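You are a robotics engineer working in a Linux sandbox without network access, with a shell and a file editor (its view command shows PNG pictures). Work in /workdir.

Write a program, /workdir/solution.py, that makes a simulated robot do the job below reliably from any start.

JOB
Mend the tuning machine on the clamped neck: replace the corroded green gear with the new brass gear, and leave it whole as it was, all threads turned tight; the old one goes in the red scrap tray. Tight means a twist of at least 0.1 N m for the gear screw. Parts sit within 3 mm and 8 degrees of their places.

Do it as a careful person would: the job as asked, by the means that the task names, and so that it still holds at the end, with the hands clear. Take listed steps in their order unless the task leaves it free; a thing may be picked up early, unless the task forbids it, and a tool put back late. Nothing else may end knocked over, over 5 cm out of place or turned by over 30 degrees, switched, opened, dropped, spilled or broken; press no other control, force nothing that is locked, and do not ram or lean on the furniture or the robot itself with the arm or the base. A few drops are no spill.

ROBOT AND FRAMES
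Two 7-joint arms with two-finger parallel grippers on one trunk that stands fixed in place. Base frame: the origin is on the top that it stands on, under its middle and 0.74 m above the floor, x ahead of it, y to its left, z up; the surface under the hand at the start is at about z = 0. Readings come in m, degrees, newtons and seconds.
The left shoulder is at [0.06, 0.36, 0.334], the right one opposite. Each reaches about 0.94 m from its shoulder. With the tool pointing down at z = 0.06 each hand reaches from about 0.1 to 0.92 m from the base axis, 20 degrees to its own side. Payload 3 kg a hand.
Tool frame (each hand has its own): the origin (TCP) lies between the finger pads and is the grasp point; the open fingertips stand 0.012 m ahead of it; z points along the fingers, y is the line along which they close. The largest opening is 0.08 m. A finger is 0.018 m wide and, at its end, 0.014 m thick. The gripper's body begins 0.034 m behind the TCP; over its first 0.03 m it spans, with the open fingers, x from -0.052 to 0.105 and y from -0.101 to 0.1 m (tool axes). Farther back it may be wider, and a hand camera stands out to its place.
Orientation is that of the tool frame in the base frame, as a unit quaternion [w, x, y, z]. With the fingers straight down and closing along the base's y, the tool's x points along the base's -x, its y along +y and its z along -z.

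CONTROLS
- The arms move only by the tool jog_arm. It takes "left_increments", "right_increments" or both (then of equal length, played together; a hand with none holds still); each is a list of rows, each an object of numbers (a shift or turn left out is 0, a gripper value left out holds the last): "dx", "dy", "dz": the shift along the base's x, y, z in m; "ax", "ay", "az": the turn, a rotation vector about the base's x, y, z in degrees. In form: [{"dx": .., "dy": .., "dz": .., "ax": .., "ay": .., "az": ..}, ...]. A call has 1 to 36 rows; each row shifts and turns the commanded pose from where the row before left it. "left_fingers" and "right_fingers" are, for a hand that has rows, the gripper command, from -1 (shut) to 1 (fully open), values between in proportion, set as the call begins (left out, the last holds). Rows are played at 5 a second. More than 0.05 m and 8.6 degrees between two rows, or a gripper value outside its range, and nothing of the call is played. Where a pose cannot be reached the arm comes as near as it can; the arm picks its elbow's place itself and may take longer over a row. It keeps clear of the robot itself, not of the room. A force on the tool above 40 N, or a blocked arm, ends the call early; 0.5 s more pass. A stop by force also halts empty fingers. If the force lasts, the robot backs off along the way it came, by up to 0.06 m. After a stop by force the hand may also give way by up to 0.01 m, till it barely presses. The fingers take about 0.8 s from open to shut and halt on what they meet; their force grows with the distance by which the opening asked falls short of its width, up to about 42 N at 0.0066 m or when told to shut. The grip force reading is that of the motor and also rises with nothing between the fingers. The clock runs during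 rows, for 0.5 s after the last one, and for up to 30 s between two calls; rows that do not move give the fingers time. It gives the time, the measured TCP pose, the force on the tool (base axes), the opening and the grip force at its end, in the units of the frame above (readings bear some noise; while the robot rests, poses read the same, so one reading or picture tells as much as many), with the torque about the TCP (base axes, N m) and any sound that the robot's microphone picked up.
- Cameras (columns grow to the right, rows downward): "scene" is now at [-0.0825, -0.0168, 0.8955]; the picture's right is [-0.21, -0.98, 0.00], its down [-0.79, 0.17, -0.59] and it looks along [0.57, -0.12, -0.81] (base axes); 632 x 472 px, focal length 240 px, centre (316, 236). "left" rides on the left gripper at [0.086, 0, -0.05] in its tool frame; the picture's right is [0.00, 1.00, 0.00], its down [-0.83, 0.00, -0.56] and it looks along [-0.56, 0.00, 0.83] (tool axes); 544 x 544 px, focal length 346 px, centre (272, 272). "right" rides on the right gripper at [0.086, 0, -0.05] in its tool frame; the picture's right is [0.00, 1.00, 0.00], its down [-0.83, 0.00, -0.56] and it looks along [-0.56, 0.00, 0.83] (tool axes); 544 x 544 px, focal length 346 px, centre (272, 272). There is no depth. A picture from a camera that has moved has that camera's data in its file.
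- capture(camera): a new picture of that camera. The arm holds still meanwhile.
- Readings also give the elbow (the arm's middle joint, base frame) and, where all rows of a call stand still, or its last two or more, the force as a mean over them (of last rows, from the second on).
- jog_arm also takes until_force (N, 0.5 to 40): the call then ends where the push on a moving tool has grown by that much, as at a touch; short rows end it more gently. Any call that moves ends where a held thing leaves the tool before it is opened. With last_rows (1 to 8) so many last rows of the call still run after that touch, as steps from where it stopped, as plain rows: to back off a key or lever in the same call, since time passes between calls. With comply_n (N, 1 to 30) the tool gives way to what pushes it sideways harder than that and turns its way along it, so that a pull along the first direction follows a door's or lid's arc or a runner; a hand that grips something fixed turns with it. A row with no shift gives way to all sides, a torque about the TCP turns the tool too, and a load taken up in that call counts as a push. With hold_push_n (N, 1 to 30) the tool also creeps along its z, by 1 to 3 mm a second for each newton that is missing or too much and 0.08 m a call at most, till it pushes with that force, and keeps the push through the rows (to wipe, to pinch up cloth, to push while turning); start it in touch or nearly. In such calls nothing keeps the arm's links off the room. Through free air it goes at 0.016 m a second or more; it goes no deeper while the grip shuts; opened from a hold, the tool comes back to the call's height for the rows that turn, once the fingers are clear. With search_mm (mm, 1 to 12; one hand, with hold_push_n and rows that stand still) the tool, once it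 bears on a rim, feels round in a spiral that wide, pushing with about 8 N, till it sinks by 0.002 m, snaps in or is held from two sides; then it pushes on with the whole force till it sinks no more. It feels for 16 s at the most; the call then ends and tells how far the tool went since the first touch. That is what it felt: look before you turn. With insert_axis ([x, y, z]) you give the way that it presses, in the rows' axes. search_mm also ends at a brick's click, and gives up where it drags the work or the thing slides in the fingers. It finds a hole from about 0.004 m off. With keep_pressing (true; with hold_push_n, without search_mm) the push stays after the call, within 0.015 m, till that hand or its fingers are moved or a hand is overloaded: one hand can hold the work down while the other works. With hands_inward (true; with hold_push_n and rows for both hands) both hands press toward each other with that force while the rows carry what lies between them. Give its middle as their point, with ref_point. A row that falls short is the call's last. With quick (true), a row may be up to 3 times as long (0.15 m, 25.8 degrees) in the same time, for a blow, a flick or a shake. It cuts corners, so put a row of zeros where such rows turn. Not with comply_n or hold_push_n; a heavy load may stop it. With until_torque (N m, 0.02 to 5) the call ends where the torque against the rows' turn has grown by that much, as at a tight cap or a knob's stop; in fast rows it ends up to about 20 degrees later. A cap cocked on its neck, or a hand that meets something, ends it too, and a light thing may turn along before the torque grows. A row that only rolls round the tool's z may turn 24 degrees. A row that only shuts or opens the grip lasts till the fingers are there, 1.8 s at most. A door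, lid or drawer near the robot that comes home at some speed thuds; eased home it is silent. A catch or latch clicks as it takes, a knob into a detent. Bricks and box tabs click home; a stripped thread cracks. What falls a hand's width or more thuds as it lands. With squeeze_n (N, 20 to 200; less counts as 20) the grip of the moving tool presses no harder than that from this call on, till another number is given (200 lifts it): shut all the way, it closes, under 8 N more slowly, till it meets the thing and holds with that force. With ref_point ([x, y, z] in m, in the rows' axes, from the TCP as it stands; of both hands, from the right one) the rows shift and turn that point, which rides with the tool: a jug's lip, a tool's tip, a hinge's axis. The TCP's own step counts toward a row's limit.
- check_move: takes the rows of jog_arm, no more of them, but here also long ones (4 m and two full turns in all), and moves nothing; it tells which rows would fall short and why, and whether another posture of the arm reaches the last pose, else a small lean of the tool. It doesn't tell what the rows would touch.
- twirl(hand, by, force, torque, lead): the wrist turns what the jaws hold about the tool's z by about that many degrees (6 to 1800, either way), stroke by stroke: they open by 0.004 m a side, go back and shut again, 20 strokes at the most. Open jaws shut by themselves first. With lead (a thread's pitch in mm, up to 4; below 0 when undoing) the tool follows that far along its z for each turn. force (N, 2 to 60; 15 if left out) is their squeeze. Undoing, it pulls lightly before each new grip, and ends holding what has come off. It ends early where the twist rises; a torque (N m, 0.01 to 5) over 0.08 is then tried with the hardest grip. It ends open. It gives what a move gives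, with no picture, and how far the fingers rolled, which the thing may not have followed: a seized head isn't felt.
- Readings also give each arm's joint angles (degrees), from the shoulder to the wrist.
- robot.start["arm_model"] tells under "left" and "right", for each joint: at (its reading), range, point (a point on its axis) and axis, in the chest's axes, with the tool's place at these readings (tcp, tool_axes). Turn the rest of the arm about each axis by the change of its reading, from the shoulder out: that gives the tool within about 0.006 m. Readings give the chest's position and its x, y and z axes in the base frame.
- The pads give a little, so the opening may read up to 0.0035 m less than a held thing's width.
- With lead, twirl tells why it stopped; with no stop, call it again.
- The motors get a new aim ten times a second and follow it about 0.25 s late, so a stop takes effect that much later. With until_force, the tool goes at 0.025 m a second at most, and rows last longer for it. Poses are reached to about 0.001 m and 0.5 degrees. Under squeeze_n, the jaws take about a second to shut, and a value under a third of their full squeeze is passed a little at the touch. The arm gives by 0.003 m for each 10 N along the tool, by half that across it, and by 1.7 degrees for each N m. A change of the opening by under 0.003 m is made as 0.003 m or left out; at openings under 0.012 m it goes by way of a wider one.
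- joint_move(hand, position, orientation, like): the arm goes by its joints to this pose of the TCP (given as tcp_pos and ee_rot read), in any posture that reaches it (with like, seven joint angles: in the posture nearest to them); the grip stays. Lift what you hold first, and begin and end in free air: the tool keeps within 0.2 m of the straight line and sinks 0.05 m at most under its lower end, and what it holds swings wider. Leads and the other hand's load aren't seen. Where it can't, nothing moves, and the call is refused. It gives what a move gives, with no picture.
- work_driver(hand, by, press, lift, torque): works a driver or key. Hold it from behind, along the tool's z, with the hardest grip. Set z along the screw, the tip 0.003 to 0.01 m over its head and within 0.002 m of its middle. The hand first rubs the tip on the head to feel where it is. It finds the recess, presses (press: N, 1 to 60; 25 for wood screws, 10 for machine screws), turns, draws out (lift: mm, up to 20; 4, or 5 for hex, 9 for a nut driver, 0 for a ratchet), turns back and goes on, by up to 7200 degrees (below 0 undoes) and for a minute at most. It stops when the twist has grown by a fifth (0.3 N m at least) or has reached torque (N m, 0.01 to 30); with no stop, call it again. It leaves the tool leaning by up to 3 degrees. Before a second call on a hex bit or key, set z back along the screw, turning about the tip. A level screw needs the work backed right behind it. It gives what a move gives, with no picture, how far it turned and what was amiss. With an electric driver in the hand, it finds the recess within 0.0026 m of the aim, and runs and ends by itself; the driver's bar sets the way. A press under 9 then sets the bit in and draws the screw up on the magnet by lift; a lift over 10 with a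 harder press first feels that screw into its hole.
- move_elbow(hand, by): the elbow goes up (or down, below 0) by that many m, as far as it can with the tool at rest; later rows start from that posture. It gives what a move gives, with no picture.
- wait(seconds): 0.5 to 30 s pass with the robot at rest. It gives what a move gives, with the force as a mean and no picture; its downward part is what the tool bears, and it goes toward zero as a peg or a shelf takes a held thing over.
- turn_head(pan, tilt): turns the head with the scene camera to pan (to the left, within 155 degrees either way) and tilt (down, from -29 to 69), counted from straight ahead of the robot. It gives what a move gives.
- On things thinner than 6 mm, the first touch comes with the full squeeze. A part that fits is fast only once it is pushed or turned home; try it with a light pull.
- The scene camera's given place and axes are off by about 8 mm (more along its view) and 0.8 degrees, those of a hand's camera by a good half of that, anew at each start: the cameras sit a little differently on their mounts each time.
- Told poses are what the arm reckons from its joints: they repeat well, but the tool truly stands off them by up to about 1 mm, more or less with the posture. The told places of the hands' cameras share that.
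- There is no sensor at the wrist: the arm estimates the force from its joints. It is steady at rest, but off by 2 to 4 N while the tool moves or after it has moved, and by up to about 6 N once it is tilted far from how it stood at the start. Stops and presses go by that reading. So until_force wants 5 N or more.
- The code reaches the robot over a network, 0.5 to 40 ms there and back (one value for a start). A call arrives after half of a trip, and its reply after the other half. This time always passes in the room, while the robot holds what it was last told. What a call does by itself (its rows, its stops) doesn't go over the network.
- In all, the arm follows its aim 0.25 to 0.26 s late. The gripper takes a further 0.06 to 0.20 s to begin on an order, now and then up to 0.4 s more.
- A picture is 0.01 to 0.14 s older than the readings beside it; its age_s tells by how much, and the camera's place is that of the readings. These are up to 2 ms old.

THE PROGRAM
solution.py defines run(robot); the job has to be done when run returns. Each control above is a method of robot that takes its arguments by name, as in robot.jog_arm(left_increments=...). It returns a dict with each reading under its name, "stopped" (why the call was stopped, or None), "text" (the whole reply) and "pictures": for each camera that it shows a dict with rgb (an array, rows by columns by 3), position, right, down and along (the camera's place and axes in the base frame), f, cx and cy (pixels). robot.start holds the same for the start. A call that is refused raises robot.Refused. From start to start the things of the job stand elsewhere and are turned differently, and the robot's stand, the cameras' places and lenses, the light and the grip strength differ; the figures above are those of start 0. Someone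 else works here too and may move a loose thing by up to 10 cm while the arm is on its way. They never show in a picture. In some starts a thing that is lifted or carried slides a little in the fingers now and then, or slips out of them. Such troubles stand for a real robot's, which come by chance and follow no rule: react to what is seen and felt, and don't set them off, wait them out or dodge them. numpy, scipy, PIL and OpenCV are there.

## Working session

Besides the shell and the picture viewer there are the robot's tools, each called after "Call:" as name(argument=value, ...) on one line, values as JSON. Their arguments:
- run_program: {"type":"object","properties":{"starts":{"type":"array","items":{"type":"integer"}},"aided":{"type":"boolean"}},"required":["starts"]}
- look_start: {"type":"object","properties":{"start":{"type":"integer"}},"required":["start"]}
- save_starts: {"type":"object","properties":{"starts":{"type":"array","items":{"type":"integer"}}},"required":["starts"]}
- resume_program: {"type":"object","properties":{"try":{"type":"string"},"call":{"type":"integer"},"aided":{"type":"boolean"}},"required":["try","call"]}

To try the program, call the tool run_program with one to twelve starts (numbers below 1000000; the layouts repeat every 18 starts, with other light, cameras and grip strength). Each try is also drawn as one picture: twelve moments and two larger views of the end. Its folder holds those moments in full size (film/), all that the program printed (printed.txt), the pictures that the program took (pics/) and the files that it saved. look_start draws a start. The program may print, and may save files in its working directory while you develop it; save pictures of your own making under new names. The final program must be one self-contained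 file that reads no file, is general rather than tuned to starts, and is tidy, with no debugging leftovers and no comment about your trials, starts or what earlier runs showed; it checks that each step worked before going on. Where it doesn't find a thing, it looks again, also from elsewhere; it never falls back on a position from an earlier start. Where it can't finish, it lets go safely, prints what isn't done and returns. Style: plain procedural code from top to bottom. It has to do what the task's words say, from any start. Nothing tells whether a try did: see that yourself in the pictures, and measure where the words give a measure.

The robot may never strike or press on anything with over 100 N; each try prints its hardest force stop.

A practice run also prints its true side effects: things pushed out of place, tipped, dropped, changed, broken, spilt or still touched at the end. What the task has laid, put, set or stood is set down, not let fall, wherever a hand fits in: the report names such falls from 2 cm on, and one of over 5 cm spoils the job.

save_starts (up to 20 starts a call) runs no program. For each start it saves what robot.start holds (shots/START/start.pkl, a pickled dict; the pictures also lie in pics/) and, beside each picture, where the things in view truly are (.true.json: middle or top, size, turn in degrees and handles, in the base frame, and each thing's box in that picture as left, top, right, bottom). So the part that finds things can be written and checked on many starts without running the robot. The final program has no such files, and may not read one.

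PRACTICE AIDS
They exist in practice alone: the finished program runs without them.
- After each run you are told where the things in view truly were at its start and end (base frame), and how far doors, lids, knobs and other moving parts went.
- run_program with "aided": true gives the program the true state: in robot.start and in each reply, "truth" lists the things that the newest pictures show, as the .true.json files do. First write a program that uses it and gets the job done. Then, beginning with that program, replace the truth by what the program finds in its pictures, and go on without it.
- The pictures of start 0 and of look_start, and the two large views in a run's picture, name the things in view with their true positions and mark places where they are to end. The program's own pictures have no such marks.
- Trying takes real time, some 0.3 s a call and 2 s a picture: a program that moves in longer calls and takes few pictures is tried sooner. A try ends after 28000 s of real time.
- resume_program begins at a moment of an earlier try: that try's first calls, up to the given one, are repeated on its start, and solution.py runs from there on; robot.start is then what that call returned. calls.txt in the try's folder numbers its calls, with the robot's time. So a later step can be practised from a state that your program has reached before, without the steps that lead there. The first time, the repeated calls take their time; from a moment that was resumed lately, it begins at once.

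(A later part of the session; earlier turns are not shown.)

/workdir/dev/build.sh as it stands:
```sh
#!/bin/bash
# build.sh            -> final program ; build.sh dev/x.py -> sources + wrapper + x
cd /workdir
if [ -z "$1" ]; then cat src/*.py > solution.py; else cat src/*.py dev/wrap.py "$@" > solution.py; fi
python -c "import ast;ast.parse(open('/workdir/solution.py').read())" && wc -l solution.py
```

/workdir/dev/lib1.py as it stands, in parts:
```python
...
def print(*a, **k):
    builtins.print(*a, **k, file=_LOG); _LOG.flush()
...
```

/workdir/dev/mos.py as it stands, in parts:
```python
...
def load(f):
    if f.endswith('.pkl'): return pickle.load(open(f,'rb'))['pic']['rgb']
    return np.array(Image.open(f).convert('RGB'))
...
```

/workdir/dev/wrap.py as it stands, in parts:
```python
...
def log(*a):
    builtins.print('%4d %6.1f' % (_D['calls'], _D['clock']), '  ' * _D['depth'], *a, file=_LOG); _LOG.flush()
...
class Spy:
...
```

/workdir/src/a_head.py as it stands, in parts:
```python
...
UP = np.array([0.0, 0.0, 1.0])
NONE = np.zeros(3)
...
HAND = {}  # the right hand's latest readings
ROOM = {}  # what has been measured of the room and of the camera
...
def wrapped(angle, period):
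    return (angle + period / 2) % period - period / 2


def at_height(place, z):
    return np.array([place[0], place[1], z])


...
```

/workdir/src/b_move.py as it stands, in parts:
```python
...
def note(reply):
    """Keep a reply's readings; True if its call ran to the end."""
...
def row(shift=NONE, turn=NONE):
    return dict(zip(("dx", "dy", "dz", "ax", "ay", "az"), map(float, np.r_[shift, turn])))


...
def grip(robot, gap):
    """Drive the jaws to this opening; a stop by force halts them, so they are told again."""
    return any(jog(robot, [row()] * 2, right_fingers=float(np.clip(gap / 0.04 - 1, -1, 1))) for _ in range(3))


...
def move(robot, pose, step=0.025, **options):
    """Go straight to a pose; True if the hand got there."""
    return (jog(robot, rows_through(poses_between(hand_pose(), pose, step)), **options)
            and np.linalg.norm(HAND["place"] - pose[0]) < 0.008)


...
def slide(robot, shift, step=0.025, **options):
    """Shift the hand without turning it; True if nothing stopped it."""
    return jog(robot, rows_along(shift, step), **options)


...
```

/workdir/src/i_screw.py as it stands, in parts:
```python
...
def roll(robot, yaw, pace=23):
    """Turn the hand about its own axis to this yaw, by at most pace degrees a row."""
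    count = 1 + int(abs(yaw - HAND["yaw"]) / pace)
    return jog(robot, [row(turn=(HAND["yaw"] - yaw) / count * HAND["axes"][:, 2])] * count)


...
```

```bash
cd /workdir && cat > dev/meas.py <<'EOF'
def run(robot):
    robot = Spy(robot)
    ROOM.update(mount=np.zeros(7), white=np.ones(3), offset=NONE, droop=0.0, obstacles={}, places={})
    note(robot.start); grip(robot, 0.06)
    def C(n): return np.array(_D['truth'][n]['centre'])
    robot.capture(camera='scene'); robot.capture(camera='right')
    G = at_height(C('new brass gear'), 0); D = G + [-0.335, -0.091, 0]; ROOM['origin'] = G
    def go(p, yaw, step=0.025, **k):
        move(robot, (p, yaw, 0), step, **k)
    go(at_height(HAND['place'], 0.35), 0); go(D + 0.35 * UP, 0); go(D + 0.22 * UP, 0)
    for k in range(3):
        go(D + 0.14 * UP, 0); go(D + 0.138 * UP, 0); grip(robot, 0); go(D + 0.26 * UP, 0)
        if HAND['gap'] > 0.01: break
        grip(robot, 0.06)
    go(G + 0.26 * UP, 0); go(G + 0.218 * UP, 90); robot.capture(camera='right'); robot.capture(camera='scene')
    for k in range(2):
        e = at_height(G - C('green cross screwdriver'), 0); slide(robot, e); robot.capture(camera='scene')
    out = []
    def sweep(tag, d, n):
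        for k in range(n):
            r = robot.jog_arm(right_increments=[row(NONE, (0, 0, d))]); note(r); t = _D['truth']
            out.append((tag, d, HAND['yaw'], t['gear screw']['yaw'], t['green cross screwdriver']['yaw'], r['right_wrist_torque'][2], r['right_force'][2], HAND['place'][2]))
    sweep('air', 2, 15); sweep('air', -2, 15)
    want = _D['truth']['gear screw']['yaw'] - _D['truth']['green cross screwdriver']['yaw']
    roll(robot, HAND['yaw'] + wrapped(want, 90))
    slide(robot, (0.203 - HAND['place'][2]) * UP, 0.001, until_force=8); robot.capture(camera='right')
    sweep('in', -1, 60)
    for o in out: log(*[x if isinstance(x, str) else round(float(x), 4) for x in o])
    pickle.dump(out, open('sweep.pkl', 'wb'))
EOF
dev/build.sh dev/meas.py
```

```text
1315 solution.py
```

Call:
resume_program(try="022_start26", call=471, aided=true)

```text
start 26: the program ran to its end; ended at 734 s after 111 calls; force stops 0; side effects: tm driver is still touched; picture: runs/024_start26/film.png
truly, at the start (base frame, m): new brass gear middle [0.54, -0.189, 0.004], turned -133.0 degrees; thick gear washer middle [0.629, -0.105, 0.072], turned 180.0 degrees; gear screw middle [0.629, -0.105, 0.071], turned -180.0 degrees; corroded green gear middle [0.629, -0.105, 0.066], turned 180.0 degrees; tray top [0.501, 0.005, 0.004], turned 54.0 degrees; leaflet middle [0.411, -0.388, 0.133], turned -171.0 degrees; green cross screwdriver middle [0.294, -0.196, 0.082], turned -180.0 degrees; red scrap tray middle [0.501, 0.005, 0.011], turned 54.0 degrees
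truly, at the end (base frame, m): new brass gear middle [0.629, -0.105, 0.066], turned 173.0 degrees; thick gear washer middle [0.63, -0.106, 0.072], turned 174.0 degrees; gear screw middle [0.629, -0.105, 0.071], turned 73.0 degrees; corroded green gear middle [0.5, 0.004, 0.008], turned 75.0 degrees; tray top [0.501, 0.005, 0.004], turned 54.0 degrees; green cross screwdriver middle [0.629, -0.105, 0.152], turned -114.0 degrees; red scrap tray middle [0.501, 0.005, 0.011], turned 54.0 degrees; leaflet middle [0.411, -0.388, 0.133], turned -171.0 degrees
```

```bash
cd /workdir && d=$(ls -d runs/*_start26 | tail -1); echo $d; grep -v -E " air | in " $d/log.txt | cut -c1-200; python - <<EOF
import pickle,numpy as np
o=pickle.load(open('$d/sweep.pkl','rb'))
for s in (2,-2):
    a=np.array([x[2:] for x in o if x[0]=='air' and x[1]==s]); print('air',s,a[:,3].mean().round(3),a[:,3].std().round(3))
a=np.array([x[2:] for x in o if x[0]=='in'])
for k in range(0,len(a),6): print(a[k:k+6].mean(0).round(3))
EOF
```

```text
runs/024_start26
air 2 -0.005 0.065
air -2 -0.026 0.09
[ 1.22426e+02  1.26000e+02 -5.75000e+01  5.20000e-02 -7.33000e-01
  2.08000e-01]
[116.424 122.5   -63.5     0.162  -0.533   0.208]
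[110.406 116.5   -69.5     0.202  -0.95    0.208]
[ 1.04396e+02  1.10500e+02 -7.55000e+01  9.80000e-02 -4.67000e-01
  2.08000e-01]
[ 9.8366e+01  1.0450e+02 -8.1500e+01  1.8800e-01 -5.0000e-02  2.0800e-01]
[ 92.323  98.5   -87.5     0.177  -1.083   0.208]
[ 86.285  92.5   -93.5     0.28   -0.933   0.208]
[ 80.333  86.5   -99.5     0.26   -0.683   0.208]
[  74.34    80.5   -105.5      0.282   -1.767    0.208]
[  68.344   74.833 -111.5      0.333   -0.65     0.208]
```

```bash
cd /workdir && ls -la . src dev && wc -l src/*.py && cat dev/build.sh
```

```text
.:
total 96
drwxr-xr-x  8 agent agent  4096 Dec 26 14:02 .
drwxr-xr-x 22 root  root   4096 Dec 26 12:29 ..
drwxr-xr-x  2 agent agent  4096 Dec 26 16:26 dev
drwxr-xr-x  2 agent agent  4096 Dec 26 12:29 pics
drwxr-xr-x 97 agent agent  4096 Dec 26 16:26 runs
drwxr-xr-x 20 agent agent  4096 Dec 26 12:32 shots
-rw-r--r--  1 agent agent 62059 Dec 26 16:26 solution.py
drwxr-xr-x  2 agent agent  4096 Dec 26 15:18 src
drwxr-xr-x  3 agent agent  4096 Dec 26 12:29 start0

dev:
total 124
drwxr-xr-x 2 agent agent 4096 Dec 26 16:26 .
drwxr-xr-x 8 agent agent 4096 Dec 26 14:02 ..
-rwxr-xr-x 1 agent agent  387 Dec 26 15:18 L
-rwxr-xr-x 1 agent agent  301 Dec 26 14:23 build.sh
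-rw-r--r-- 1 agent agent 2674 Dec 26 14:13 cal.pkl
-rw-r--r-- 1 agent agent 1577 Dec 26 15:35 calrep.py
-rw-r--r-- 1 agent agent  658 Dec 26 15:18 cases.py
-rw-r--r-- 1 agent agent 1321 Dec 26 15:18 det.py
-rw-r--r-- 1 agent agent 1468 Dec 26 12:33 e1.py
-rw-r--r-- 1 agent agent 1703 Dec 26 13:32 e10.py
-rw-r--r-- 1 agent agent 2974 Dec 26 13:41 e11.py
-rw-r--r-- 1 agent agent 1443 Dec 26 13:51 e12.py
-rw-r--r-- 1 agent agent 1134 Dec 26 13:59 e13.py
-rw-r--r-- 1 agent agent 1927 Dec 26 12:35 e2.py
-rw-r--r-- 1 agent agent  312 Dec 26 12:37 e3.py
-rw-r--r-- 1 agent agent  772 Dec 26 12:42 e4.py
-rw-r--r-- 1 agent agent 2666 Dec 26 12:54 e5.py
-rw-r--r-- 1 agent agent 2457 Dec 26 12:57 e6.py
-rw-r--r-- 1 agent agent 1590 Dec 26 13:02 e7.py
-rw-r--r-- 1 agent agent 1254 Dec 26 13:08 e8.py
-rw-r--r-- 1 agent agent  857 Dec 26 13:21 e9.py
-rw-r--r-- 1 agent agent 2325 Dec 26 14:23 f1.py
-rw-r--r-- 1 agent agent 1087 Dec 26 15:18 full.py
-rw-r--r-- 1 agent agent 2717 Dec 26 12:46 lib0.py
-rw-r--r-- 1 agent agent 4040 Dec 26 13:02 lib1.py
-rw-r--r-- 1 agent agent 1760 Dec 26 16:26 meas.py
-rw-r--r-- 1 agent agent  612 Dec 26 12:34 mos.py
-rw-r--r-- 1 agent agent 1850 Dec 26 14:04 mounts.pkl
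-rw-r--r-- 1 agent agent 1633 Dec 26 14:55 off.py
-rw-r--r-- 1 agent agent  273 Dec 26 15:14 sub.py
-rw-r--r-- 1 agent agent 2689 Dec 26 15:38 wrap.py

src:
total 88
drwxr-xr-x 2 agent agent 4096 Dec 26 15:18 .
drwxr-xr-x 8 agent agent 4096 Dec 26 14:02 ..
-rw-r--r-- 1 agent agent 4864 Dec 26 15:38 a_head.py
-rw-r--r-- 1 agent agent 3520 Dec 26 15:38 b_move.py
-rw-r--r-- 1 agent agent 5869 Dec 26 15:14 c_cam.py
-rw-r--r-- 1 agent agent 5961 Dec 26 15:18 d_fit.py
-rw-r--r-- 1 agent agent 4729 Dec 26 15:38 e_find.py
-rw-r--r-- 1 agent agent 8888 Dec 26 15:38 f_room.py
-rw-r--r-- 1 agent agent 8463 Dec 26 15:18 g_parts.py
-rw-r--r-- 1 agent agent 7894 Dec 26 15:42 h_carry.py
-rw-r--r-- 1 agent agent 2025 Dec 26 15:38 i_screw.py
-rw-r--r-- 1 agent agent 5397 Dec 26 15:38 z_run.py
  112 src/a_head.py
   86 src/b_move.py
  142 src/c_cam.py
  108 src/d_fit.py
   86 src/e_find.py
  176 src/f_room.py
  169 src/g_parts.py
  168 src/h_carry.py
   55 src/i_screw.py
  130 src/z_run.py
 1232 total
#!/bin/bash
# build.sh            -> final program ; build.sh dev/x.py -> sources + wrapper + x
cd /workdir
if [ -z "$1" ]; then cat src/*.py > solution.py; else cat src/*.py dev/wrap.py "$@" > solution.py; fi
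python -c "import ast;ast.parse(open('/workdir/solution.py').read())" && wc -l solution.py
```

```bash
cd /workdir && cat src/a_head.py src/b_move.py src/c_cam.py src/d_fit.py
```

```text
"""Replace the corroded green gear of a tuning machine with the new brass one.

The right hand does the work and its camera does the looking. Lengths are in
metres and angles in degrees. Places are in the room's frame, which is the base
frame as the calibrated camera sees it. A part's pose is a pair (place, axes);
the hand's is a place, a yaw and a tilt about the line along which it closes.
The machine's frame has its origin on the table under the green gear's post,
with y along the neck toward the head's end.
"""
from contextlib import suppress
from itertools import islice, product

import cv2
import numpy as np
from scipy.optimize import least_squares
from scipy.spatial.transform import Rotation

UP = np.array([0.0, 0.0, 1.0])
NONE = np.zeros(3)

# The hand, in its tool frame. A box is (x from, to, y from, to, z from, to).
FINGERTIP, FINGER_HALF_WIDTH, WIDE_OPEN = 0.012, 0.009, 0.08
CAMERA_PLACE = np.array([0.086, 0.0, -0.05])
CAMERA_LEAN = 34.25  # with the tool tilted by this much the camera looks straight down
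YAW_RANGE = (-55, 195)  # well inside the wrist's limits
HAND_BOXES = [(-0.027, 0.027, -0.105, 0.105, -0.05, -0.032), (-0.034, 0.034, -0.105, 0.105, -0.115, -0.045),
              (-0.054, -0.028, -0.018, 0.018, -0.086, -0.043), (0.03, 0.112, -0.02, 0.02, -0.092, -0.043),
              (-0.047, 0.047, -0.047, 0.047, -0.25, -0.11)]
SHOULDER, FOREARM_RADIUS = np.array([0.06, -0.36, 0.334]), 0.055

SAFE_HEIGHT = 0.35  # the hand clears everything on the table from here up
SURVEY_HEIGHT = 0.46  # the camera's, with the hand above the safe height
TRAVEL_MARGIN = 0.014  # leaves room for a part in the jaws
TILTS = (0, -12, 15, 30, 45)  # those tried where the hand is cramped
TOUCH = 6  # newtons
SCREW_OPENING = 0.019
ATTEMPTS = 8
LEAST_SCORE = {"old gear": 0.3, "new gear": 0.3, "washer": 0.5}  # a worse fit is not the part
STILL_THERE = 0.3  # the least score of a part that is seen again where it was

# The parts' sizes.
GEAR_RADIUS, GEAR_ROOT, GEAR_HOLE, GEAR_THICK, GEAR_TEETH = 0.014, 0.012, 0.0106, 0.008, 20
WASHER_RADIUS, WASHER_THICK = 0.009, 0.004
HEAD_RADIUS, HEAD_THICK, SHANK_RADIUS, SHANK_LENGTH = 0.0055, 0.004, 0.003, 0.009
THREAD_LENGTH, THREAD_STROKES = 0.004, 7  # from the thread's mouth to the seat
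TRAY_FLOOR, TRAY_RIM = 0.004, 0.022
SIZES = {"old gear": (GEAR_RADIUS, GEAR_THICK), "new gear": (GEAR_RADIUS, GEAR_THICK),
         "washer": (WASHER_RADIUS, WASHER_THICK)}

# The headstock, in the machine's frame: its four posts, and the small screws that hold their plates.
MACHINE_UNDERSIDE, PLATE_TOP = 0.04, 0.062
GEAR_TOP = PLATE_TOP + GEAR_THICK
WASHER_TOP = GEAR_TOP + WASHER_THICK
HEAD_TOP = WASHER_TOP + HEAD_THICK
POSTS = np.array([[x, y, 0.0] for x in (0, 0.046) for y in (0, 0.070)])
PLATE_SCREWS = np.array([post + [x, y, 0.0629] for post in POSTS for x in (-0.015, 0.015) for y in (-0.0261, 0.0187)])
MACHINE_BOXES = [(-0.022, 0.068, -0.052, 0.113, MACHINE_UNDERSIDE, PLATE_TOP),  # the headstock
                 (0, 0.046, -0.16, -0.05, 0.02, 0.066), (-0.018, 0.062, -0.142, -0.098, 0, 0.076),  # neck and clamp
                 *[(-0.016, 0.062, y - 0.022, y - 0.0135, PLATE_TOP, 0.071) for y in (0, 0.070)],  # the worms
                 *[(-0.04, 0.086, y - 0.02, y - 0.016, 0.064, 0.069) for y in (0, 0.070)]]  # their shafts
KEYS = np.array([[x, y - 0.018, 0.067] for x in (-0.055, 0.101) for y in (0, 0.070)])
KEY_RADIUS, KEY_THICK = 0.0155, 0.006

# Where parts are sought: x and y in the machine's frame, the camera's distance and the hand's tilt.
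SEARCH_VIEWS = ((-0.15, 0, 0.25, CAMERA_LEAN), (-0.04, 0.02, 0.17, -10), (-0.01, 0.02, 0.25, CAMERA_LEAN),
                (-0.2, 0.1, 0.25, CAMERA_LEAN), (-0.2, -0.08, 0.25, CAMERA_LEAN), (-0.03, -0.07, 0.17, -10),
                (-0.03, 0.12, 0.17, 0), (-0.32, 0.03, 0.25, CAMERA_LEAN))

HAND = {}  # the right hand's latest readings
ROOM = {}  # what has been measured of the room and of the camera


class Unfinished(Exception):
    """The job cannot be carried on."""


def unit(v):
    return np.asarray(v, float) / np.linalg.norm(v)


def turned(axis, degrees):
    return Rotation.from_euler(axis, degrees, degrees=True).as_matrix()


def wrapped(angle, period):
    return (angle + period / 2) % period - period / 2


def at_height(place, z):
    return np.array([place[0], place[1], z])


def flat_distance(a, b):
    return np.linalg.norm((np.asarray(a) - b)[..., :2], axis=-1)


def heading(axes):
    return np.degrees(np.arctan2(axes[1, 0], axes[0, 0]))


def lean(axes):
    """The angle between a part's own axis and the upright."""
    return np.degrees(np.arccos(np.clip(axes[2, 2], -1, 1)))


def machine_to_room(points):
    return ROOM["origin"] + np.asarray(points) @ turned("z", ROOM["heading"]).T


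def room_to_machine(points):
    return (np.asarray(points) - ROOM["origin"]) @ turned("z", ROOM["heading"])


# -------------------------------------------------------------- moving the hand

def hand_axes(yaw, tilt):
    return turned("yz", [tilt, yaw]) @ np.diag([-1.0, 1.0, -1.0])


def note(reply):
    """Keep a reply's readings; True if its call ran to the end."""
    axes = Rotation.from_quat(np.roll(reply["right_ee_rot"], -1)).as_matrix()
    middle = np.mean(YAW_RANGE)
    yaw = middle + wrapped(np.degrees(np.arctan2(-axes[0, 1], axes[1, 1])) - middle, 360)
    back = -turned("z", -yaw) @ axes[:, 2]
    HAND.update(place=np.array(reply["right_tcp_pos"]) + ROOM["offset"], axes=axes, yaw=yaw,
                tilt=np.degrees(np.arctan2(back[0], back[2])), gap=reply["right_finger_gap"], stopped=reply.get("stopped"))
    return not HAND["stopped"]


def row(shift=NONE, turn=NONE):
    return dict(zip(("dx", "dy", "dz", "ax", "ay", "az"), map(float, np.r_[shift, turn])))


def jog(robot, rows, **options):
    return all(note(robot.jog_arm(right_increments=rows[k:k + 36], **options)) for k in range(0, len(rows), 36))


def grip(robot, gap):
    """Drive the jaws to this opening; a stop by force halts them, so they are told again."""
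    return any(jog(robot, [row()] * 2, right_fingers=float(np.clip(gap / 0.04 - 1, -1, 1))) for _ in range(3))


def poses_between(start, goal, step):
    """Hand poses on the straight way from one to another, the first left out."""
    count = max(1, np.linalg.norm(goal[0] - start[0]) / step, np.hypot(goal[1] - start[1], goal[2] - start[2]) / 7.5)
    return [tuple(a + (b - a) * part for a, b in zip(start, goal))
            for part in np.linspace(0, 1, int(np.ceil(count)) + 1)[1:]]


def hand_pose():
    return HAND["place"], HAND["yaw"], HAND["tilt"]


def rows_through(poses):
    rows, place, axes = [], HAND["place"], HAND["axes"]
    for goal, yaw, tilt in poses:
        rows.append(row(goal - place, Rotation.from_matrix(hand_axes(yaw, tilt) @ axes.T).as_rotvec(degrees=True)))
        place, axes = goal, hand_axes(yaw, tilt)
    return rows


def move(robot, pose, step=0.025, **options):
    """Go straight to a pose; True if the hand got there."""
    return (jog(robot, rows_through(poses_between(hand_pose(), pose, step)), **options)
            and np.linalg.norm(HAND["place"] - pose[0]) < 0.008)


def rows_along(shift, step):
    count = max(1, int(np.ceil(np.linalg.norm(shift) / step)))
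    return [row(np.asarray(shift) / count)] * count


def slide(robot, shift, step=0.025, **options):
    """Shift the hand without turning it; True if nothing stopped it."""
    return jog(robot, rows_along(shift, step), **options)


def ease(robot, shift, slow=0.004):
    """Shift the hand, the last stretch slowly, till it touches something; True if it touched nothing."""
    last = unit(shift) * min(slow, np.linalg.norm(shift))
    return jog(robot, rows_along(shift - last, 0.003) + rows_along(last, 0.0007), until_force=TOUCH)


def in_reach(robot, pose):
    poses = poses_between(hand_pose(), pose, 0.05)
    reply = robot.check_move(right_increments=rows_through(poses[::-1][::1 + len(poses) // 30][::-1]))
    return not any("fall short" in key for key in reply)


def park_left_hand(robot):
    """Up, and out to its own side."""
    place = np.array(robot.start["left_tcp_pos"])
    for goal in (at_height(place, max(place[2], SAFE_HEIGHT)), np.array([0.45, 0.38, SAFE_HEIGHT])):
        count = 1 + int(np.linalg.norm(goal - place) / 0.04)
        note(robot.jog_arm(left_increments=[row((goal - place) / count)] * count))
        place = goal


# ------------------------------------------------------------------ the camera

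def make_view(picture):
    axes = Rotation.from_matrix(np.array([picture["right"], picture["down"], picture["along"]], float).T).as_matrix()
    return {"rgb": (picture["rgb"] * ROOM["white"]).astype(np.float32), "place": np.array(picture["position"], float),
            "axes": axes, "f": float(picture["f"]), "middle": np.array([picture["cx"], picture["cy"]], float) - 0.5,
            "tool": axes @ turned("xz", [-CAMERA_LEAN, 90]).T, "gap": HAND["gap"], "reading": HAND["place"] - ROOM["offset"]}


def take_view(robot):
    note(robot.wait(seconds=0.5))
    return make_view(robot.capture(camera="right")["pictures"]["right"])


def camera(view, mount=None):
    """Place and axes of a view, corrected by the mount: the camera's shift and turn on the hand, and the arm's sag."""
    mount = ROOM["mount"] if mount is None else mount
    return (view["place"] + view["axes"] @ mount[:3] + mount[6] * UP,
            view["axes"] @ Rotation.from_rotvec(mount[3:6]).as_matrix())


def tool_place(view):
    """Where the hand was in this view; steadier than its reading."""
    return view["place"] + (ROOM["mount"][6] - ROOM["droop"]) * UP - view["tool"] @ CAMERA_PLACE


def project(view, points, mount=None):
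    place, axes = camera(view, mount)
    local = (np.asarray(points) - place) @ axes
    return view["f"] * local[..., :2] / np.maximum(local[..., 2:], 1e-3) + view["middle"]


def rays(view, pixels):
    place, axes = camera(view)
    flat = (np.asarray(pixels, float) - view["middle"]) / view["f"]
    return place, np.concatenate([flat, np.ones_like(flat[..., :1])], -1) @ axes.T


def on_level(view, pixels, z):
    """Where the pixels' rays meet the level z."""
    place, way = rays(view, pixels)
    return place + way * (z - place[2]) / np.minimum(way[..., 2:], -1e-6)


def crossing(views, pixels):
    """The point nearest to one ray of each view, and by how many pixels it misses them."""
    left, right = np.zeros((3, 3)), np.zeros(3)
    for view, pixel in zip(views, pixels):
        place, way = rays(view, pixel)
        across = np.eye(3) - np.outer(unit(way), unit(way))
        left, right = left + across, right + across @ place
    point = np.linalg.lstsq(left, right, rcond=None)[0]
    return point, max(np.linalg.norm(project(view, point) - pixel) for view, pixel in zip(views, pixels))


def level_grid(centre, reach, cell):
    steps = np.arange(-round(reach / cell), round(reach / cell) + 1) * cell
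    x, y = np.meshgrid(steps, steps, indexing="ij")
    return np.dstack([x, y, np.zeros_like(x)]) + centre


def sample(image, pixels):
    """The image's values at a 2-D array of pixel positions; 0 outside it."""
    pixels = np.asarray(pixels, np.float32)
    return cv2.remap(np.asarray(image, np.float32), pixels[..., 0], pixels[..., 1], cv2.INTER_LINEAR)


def blurred(image, sigma):
    return cv2.GaussianBlur(image, (0, 0), sigma)


def disc(diameter):
    return cv2.getStructuringElement(cv2.MORPH_ELLIPSE, (diameter, diameter))


def corners(box):
    return np.array([[x, y, z] for x in box[0:2] for y in box[2:4] for z in box[4:6]])


def disc_points(middle, radius, thick):
    rings = np.vstack([circle(radius, 24), circle(radius / 2, 8)])
    return np.array([middle + [x, y, z] for x, y in rings for z in (-thick / 2, thick / 2)])


def machine_bodies():
    return [corners(box) for box in MACHINE_BOXES] + [disc_points(key, KEY_RADIUS, KEY_THICK) for key in KEYS]


def finger_boxes(gap):
    boxes = []
    for half, thick, back, front in ((FINGER_HALF_WIDTH, 0.014, -0.006, FINGERTIP), (0.011, 0.027, -0.036, -0.006)):
        for side in (-1, 1):
            boxes.append((-half, half, *sorted((side * gap / 2, side * (gap / 2 + thick))), back, front))
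    return boxes


def uncovered(view, bodies):
    """0 where the picture shows one of these convex bodies, each given by its points, and 1 elsewhere."""
    mask = np.ones(view["rgb"].shape[:2], np.uint8)
    for points in bodies:
        outline = np.clip(project(view, points), -1e4, 1e4)
        cv2.fillConvexPoly(mask, cv2.convexHull(np.round(outline).astype(np.int32)), 0)
    return cv2.erode(mask, disc(5), borderValue=0).astype(np.float32)


def unhidden(view, z=np.inf):
    """1 where the picture shows the level z, 0 where the fingers or the machine hide it."""
    low = z < MACHINE_UNDERSIDE
    if ("shown", low) not in view:
        bodies = [tool_place(view) + corners(box) @ view["tool"].T for box in finger_boxes(view["gap"])]
        view["shown", low] = uncovered(view, bodies + [machine_to_room(body) for body in machine_bodies() if low])
    return view["shown", low]


def colour(view, name):
    """A mask of the picture's green, red or yellow places."""
    red, green, blue = np.moveaxis(blurred(view["rgb"], 0.8), 2, 0)

    def over(a, b):
        return (a - b) / (a + b + 20)

    if name == "green":
        return (over(green, red) > 0.065) & (over(green, blue) > 0.005)
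    if name == "red":
        return (over(red, green) > 0.16) & (over(green, blue) < 0.3 * over(red, green))
    return (over(green, blue) > 0.12) & (over(red, green) > -0.03) & (over(red, green) < 0.7 * over(green, blue))


def blobs(mask, join, least):
    """The pixels of each patch of a mask, largest first; patches up to join pixels apart count as one."""
    mask = mask.astype(np.uint8)
    count, labels = cv2.connectedComponents(cv2.dilate(mask, disc(join)))
    sizes = np.bincount(labels[mask > 0], minlength=count)
    return [np.argwhere((labels == k) & (mask > 0))[:, ::-1].astype(np.float32)
            for k in np.argsort(-sizes) if sizes[k] >= least]


def outline_middle(pixels):
    moments = cv2.moments(cv2.convexHull(pixels))
    return np.array([moments["m10"], moments["m01"]]) / moments["m00"] if moments["m00"] else pixels.mean(0)


# ------------------------------------------------- fitting parts to the pictures
# A shape is an array with a row for each point on the part's edges: its place, its direction,
# the normals of the two faces that meet there, and 1 where the edge shows only as a silhouette.

def ring_edges(outline, z, up):
    """The edges of a flat face with this outline (anticlockwise round the material), facing up (1) or down (-1)."""
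    ahead = np.roll(outline, -1, 0)
    along = (ahead - outline) / np.linalg.norm(ahead - outline, axis=1)[:, None]
    zero = np.zeros(len(outline))
    return np.column_stack([(outline + ahead) / 2, zero + z, along, zero, along[:, 1], -along[:, 0], zero,
                            zero, zero, zero + up, zero])


def circle(radius, count):
    angles = np.arange(count) * 2 * np.pi / count
    return radius / np.cos(np.pi / count) * np.column_stack([np.cos(angles), np.sin(angles)])


def side_edges(radius, levels, count=24):
    """The lines along a cylinder's side, of which two at a time show as its silhouette."""
    faces = np.column_stack([circle(np.cos(np.pi / count), count), np.zeros(count)])
    return np.array([[*(radius * unit(a + b) + z * UP), *UP, *a, *b, 1]
                     for a, b in zip(faces, np.roll(faces, -1, 0)) for z in levels])


def cylinder_edges(radius, bottom, top, count):
    return np.vstack([ring_edges(circle(radius, count), top, 1), ring_edges(circle(radius, count * 2 // 3), bottom, -1),
                      side_edges(radius, np.linspace(bottom, top, 4)[1:3])])


def gear_shape(with_teeth):
    """About the gear's middle, with the square hole along x and y."""
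    tooth = ((-0.38, GEAR_ROOT), (-0.11, GEAR_RADIUS), (0.11, GEAR_RADIUS), (0.38, GEAR_ROOT))
    polar = np.array([((k + part) * 2 * np.pi / GEAR_TEETH, r) for k in range(GEAR_TEETH) for part, r in tooth])
    rim = polar[:, 1:] * np.column_stack([np.cos(polar[:, 0]), np.sin(polar[:, 0])])
    side = np.column_stack([np.linspace(-0.5, 0.5, 11)[:-1], np.full(10, 0.5)]) * GEAR_HOLE
    square = np.vstack([side @ turned("z", -90 * k)[:2, :2].T for k in range(4)])
    return np.vstack([ring_edges(rim if with_teeth else circle((GEAR_ROOT + GEAR_RADIUS) / 2, 48), GEAR_THICK / 2, 1),
                      ring_edges(square, GEAR_THICK / 2, 1)])


# The washer and the screw's head lie about their middles; their upper edges are bevelled.
GEAR, BLURRED_GEAR = gear_shape(True), gear_shape(False)
WASHER = cylinder_edges(WASHER_RADIUS - 0.0002, -0.0015, 0.0012, 48)
HEAD = cylinder_edges(HEAD_RADIUS - 0.0002, -0.0015, 0.0013, 36)
SCREW = np.vstack([HEAD, side_edges(SHANK_RADIUS, -HEAD_THICK / 2 - np.linspace(0.001, 0.005, 6))])


def edge_image(view, blur):
    """For each pixel the colour gradients' products xx, xy and yy."""
    if ("edges", blur) not in view:
        levels = blurred(np.log(view["rgb"] + 20), blur)
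        x, y = (cv2.Sobel(levels, cv2.CV_32F, *order, scale=blur / 6.4) for order in ((1, 0), (0, 1)))
        view["edges", blur] = np.dstack([(x * x).mean(2), (x * y).mean(2), (y * y).mean(2)])
    return view["edges", blur]


def edge_scores(shape, views, places, axes, blur=0):
    """For each of many poses, how well the shape's visible edges lie on edges of the pictures (0 to about 1)."""
    def carried(columns):
        return shape[:, columns:columns + 3] @ np.swapaxes(axes, -1, -2)

    points = places[:, None] + carried(0)
    along, one, other = carried(3), carried(6), carried(9)
    total, count = 0, 0
    for view in views:
        sight = camera(view)[0] - points
        first, second = (sight * one).sum(-1) > 0, (sight * other).sum(-1) > 0
        visible = np.where(shape[:, 12] > 0, first != second, first | second)
        pixels, distance = project(view, points), np.linalg.norm(sight[0, 0])
        way = project(view, points + 1e-4 * along) - pixels
        x, y = np.moveaxis(way / (np.linalg.norm(way, axis=-1, keepdims=True) + 1e-9), -1, 0)
        image = edge_image(view, max(0.8, round(2 * blur * view["f"] / distance) / 2))
        xx, xy, yy = np.moveaxis(sample(image, pixels), -1, 0)
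        lengthwise = np.maximum(xx * x * x + 2 * xy * x * y + yy * y * y, 0)
        contrast = np.sqrt(np.maximum(xx + yy - lengthwise, 0)) - np.sqrt(lengthwise)
        shown = sample(unhidden(view, places[0, 2]), pixels)
        if shape is not SCREW:  # seen edge-on, a flat part would fit any straight line
            shown *= np.clip((sight[:, :1] @ axes[:, :, 2:])[:, 0] / distance / 0.25 - 1, 0, 1)
        total = total + (visible * shown * contrast / (np.abs(contrast) + 0.04)).sum(1)
        count = count + (visible * (0.3 + 0.7 * shown)).sum(1)
    return total / (count + 1e-9)


def fit_shape(shape, views, pose, shift, turn, blur=0):
    """The best pose within these shifts along and turns about the pose's own axes, and its score."""
    def poses(moves):
        moves = moves * np.r_[shift, np.radians(turn)]
        return pose[0] + moves[:, :3] @ pose[1].T, pose[1] @ Rotation.from_rotvec(moves[:, 3:]).as_matrix()

    random = np.random.default_rng(0)
    moves = np.vstack([np.zeros(6), random.uniform(-1, 1, (700, 6))])
    for kept in (40, 30, 24, 20, 16, 12, 12, 10, 8, 8, 1):  # the best are kept and bred with each other
        scores = edge_scores(shape, views, *poses(moves), blur)
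        best = moves[np.argsort(-scores)[:kept]]
        a, b, c = best[random.integers(kept, size=(3, 130))]
        moves = np.vstack([best, np.clip(a + 0.6 * (b - c) + random.normal(0, 0.02, a.shape), -1, 1)])
    places, axes = poses(best)
    return (places[0], axes[0]), scores.max()


def fit_part(name, views, pose, shift, turn):
    """Like fit_shape, first in blurred pictures and then in sharp ones."""
    rough, sharp = (WASHER, WASHER) if name == "washer" else (BLURRED_GEAR, GEAR)
    pose, _ = fit_shape(rough, views, pose, shift, turn, blur=0.001)
    return fit_shape(sharp, views, pose, np.minimum(shift, 0.002), np.minimum(turn, 7))
```

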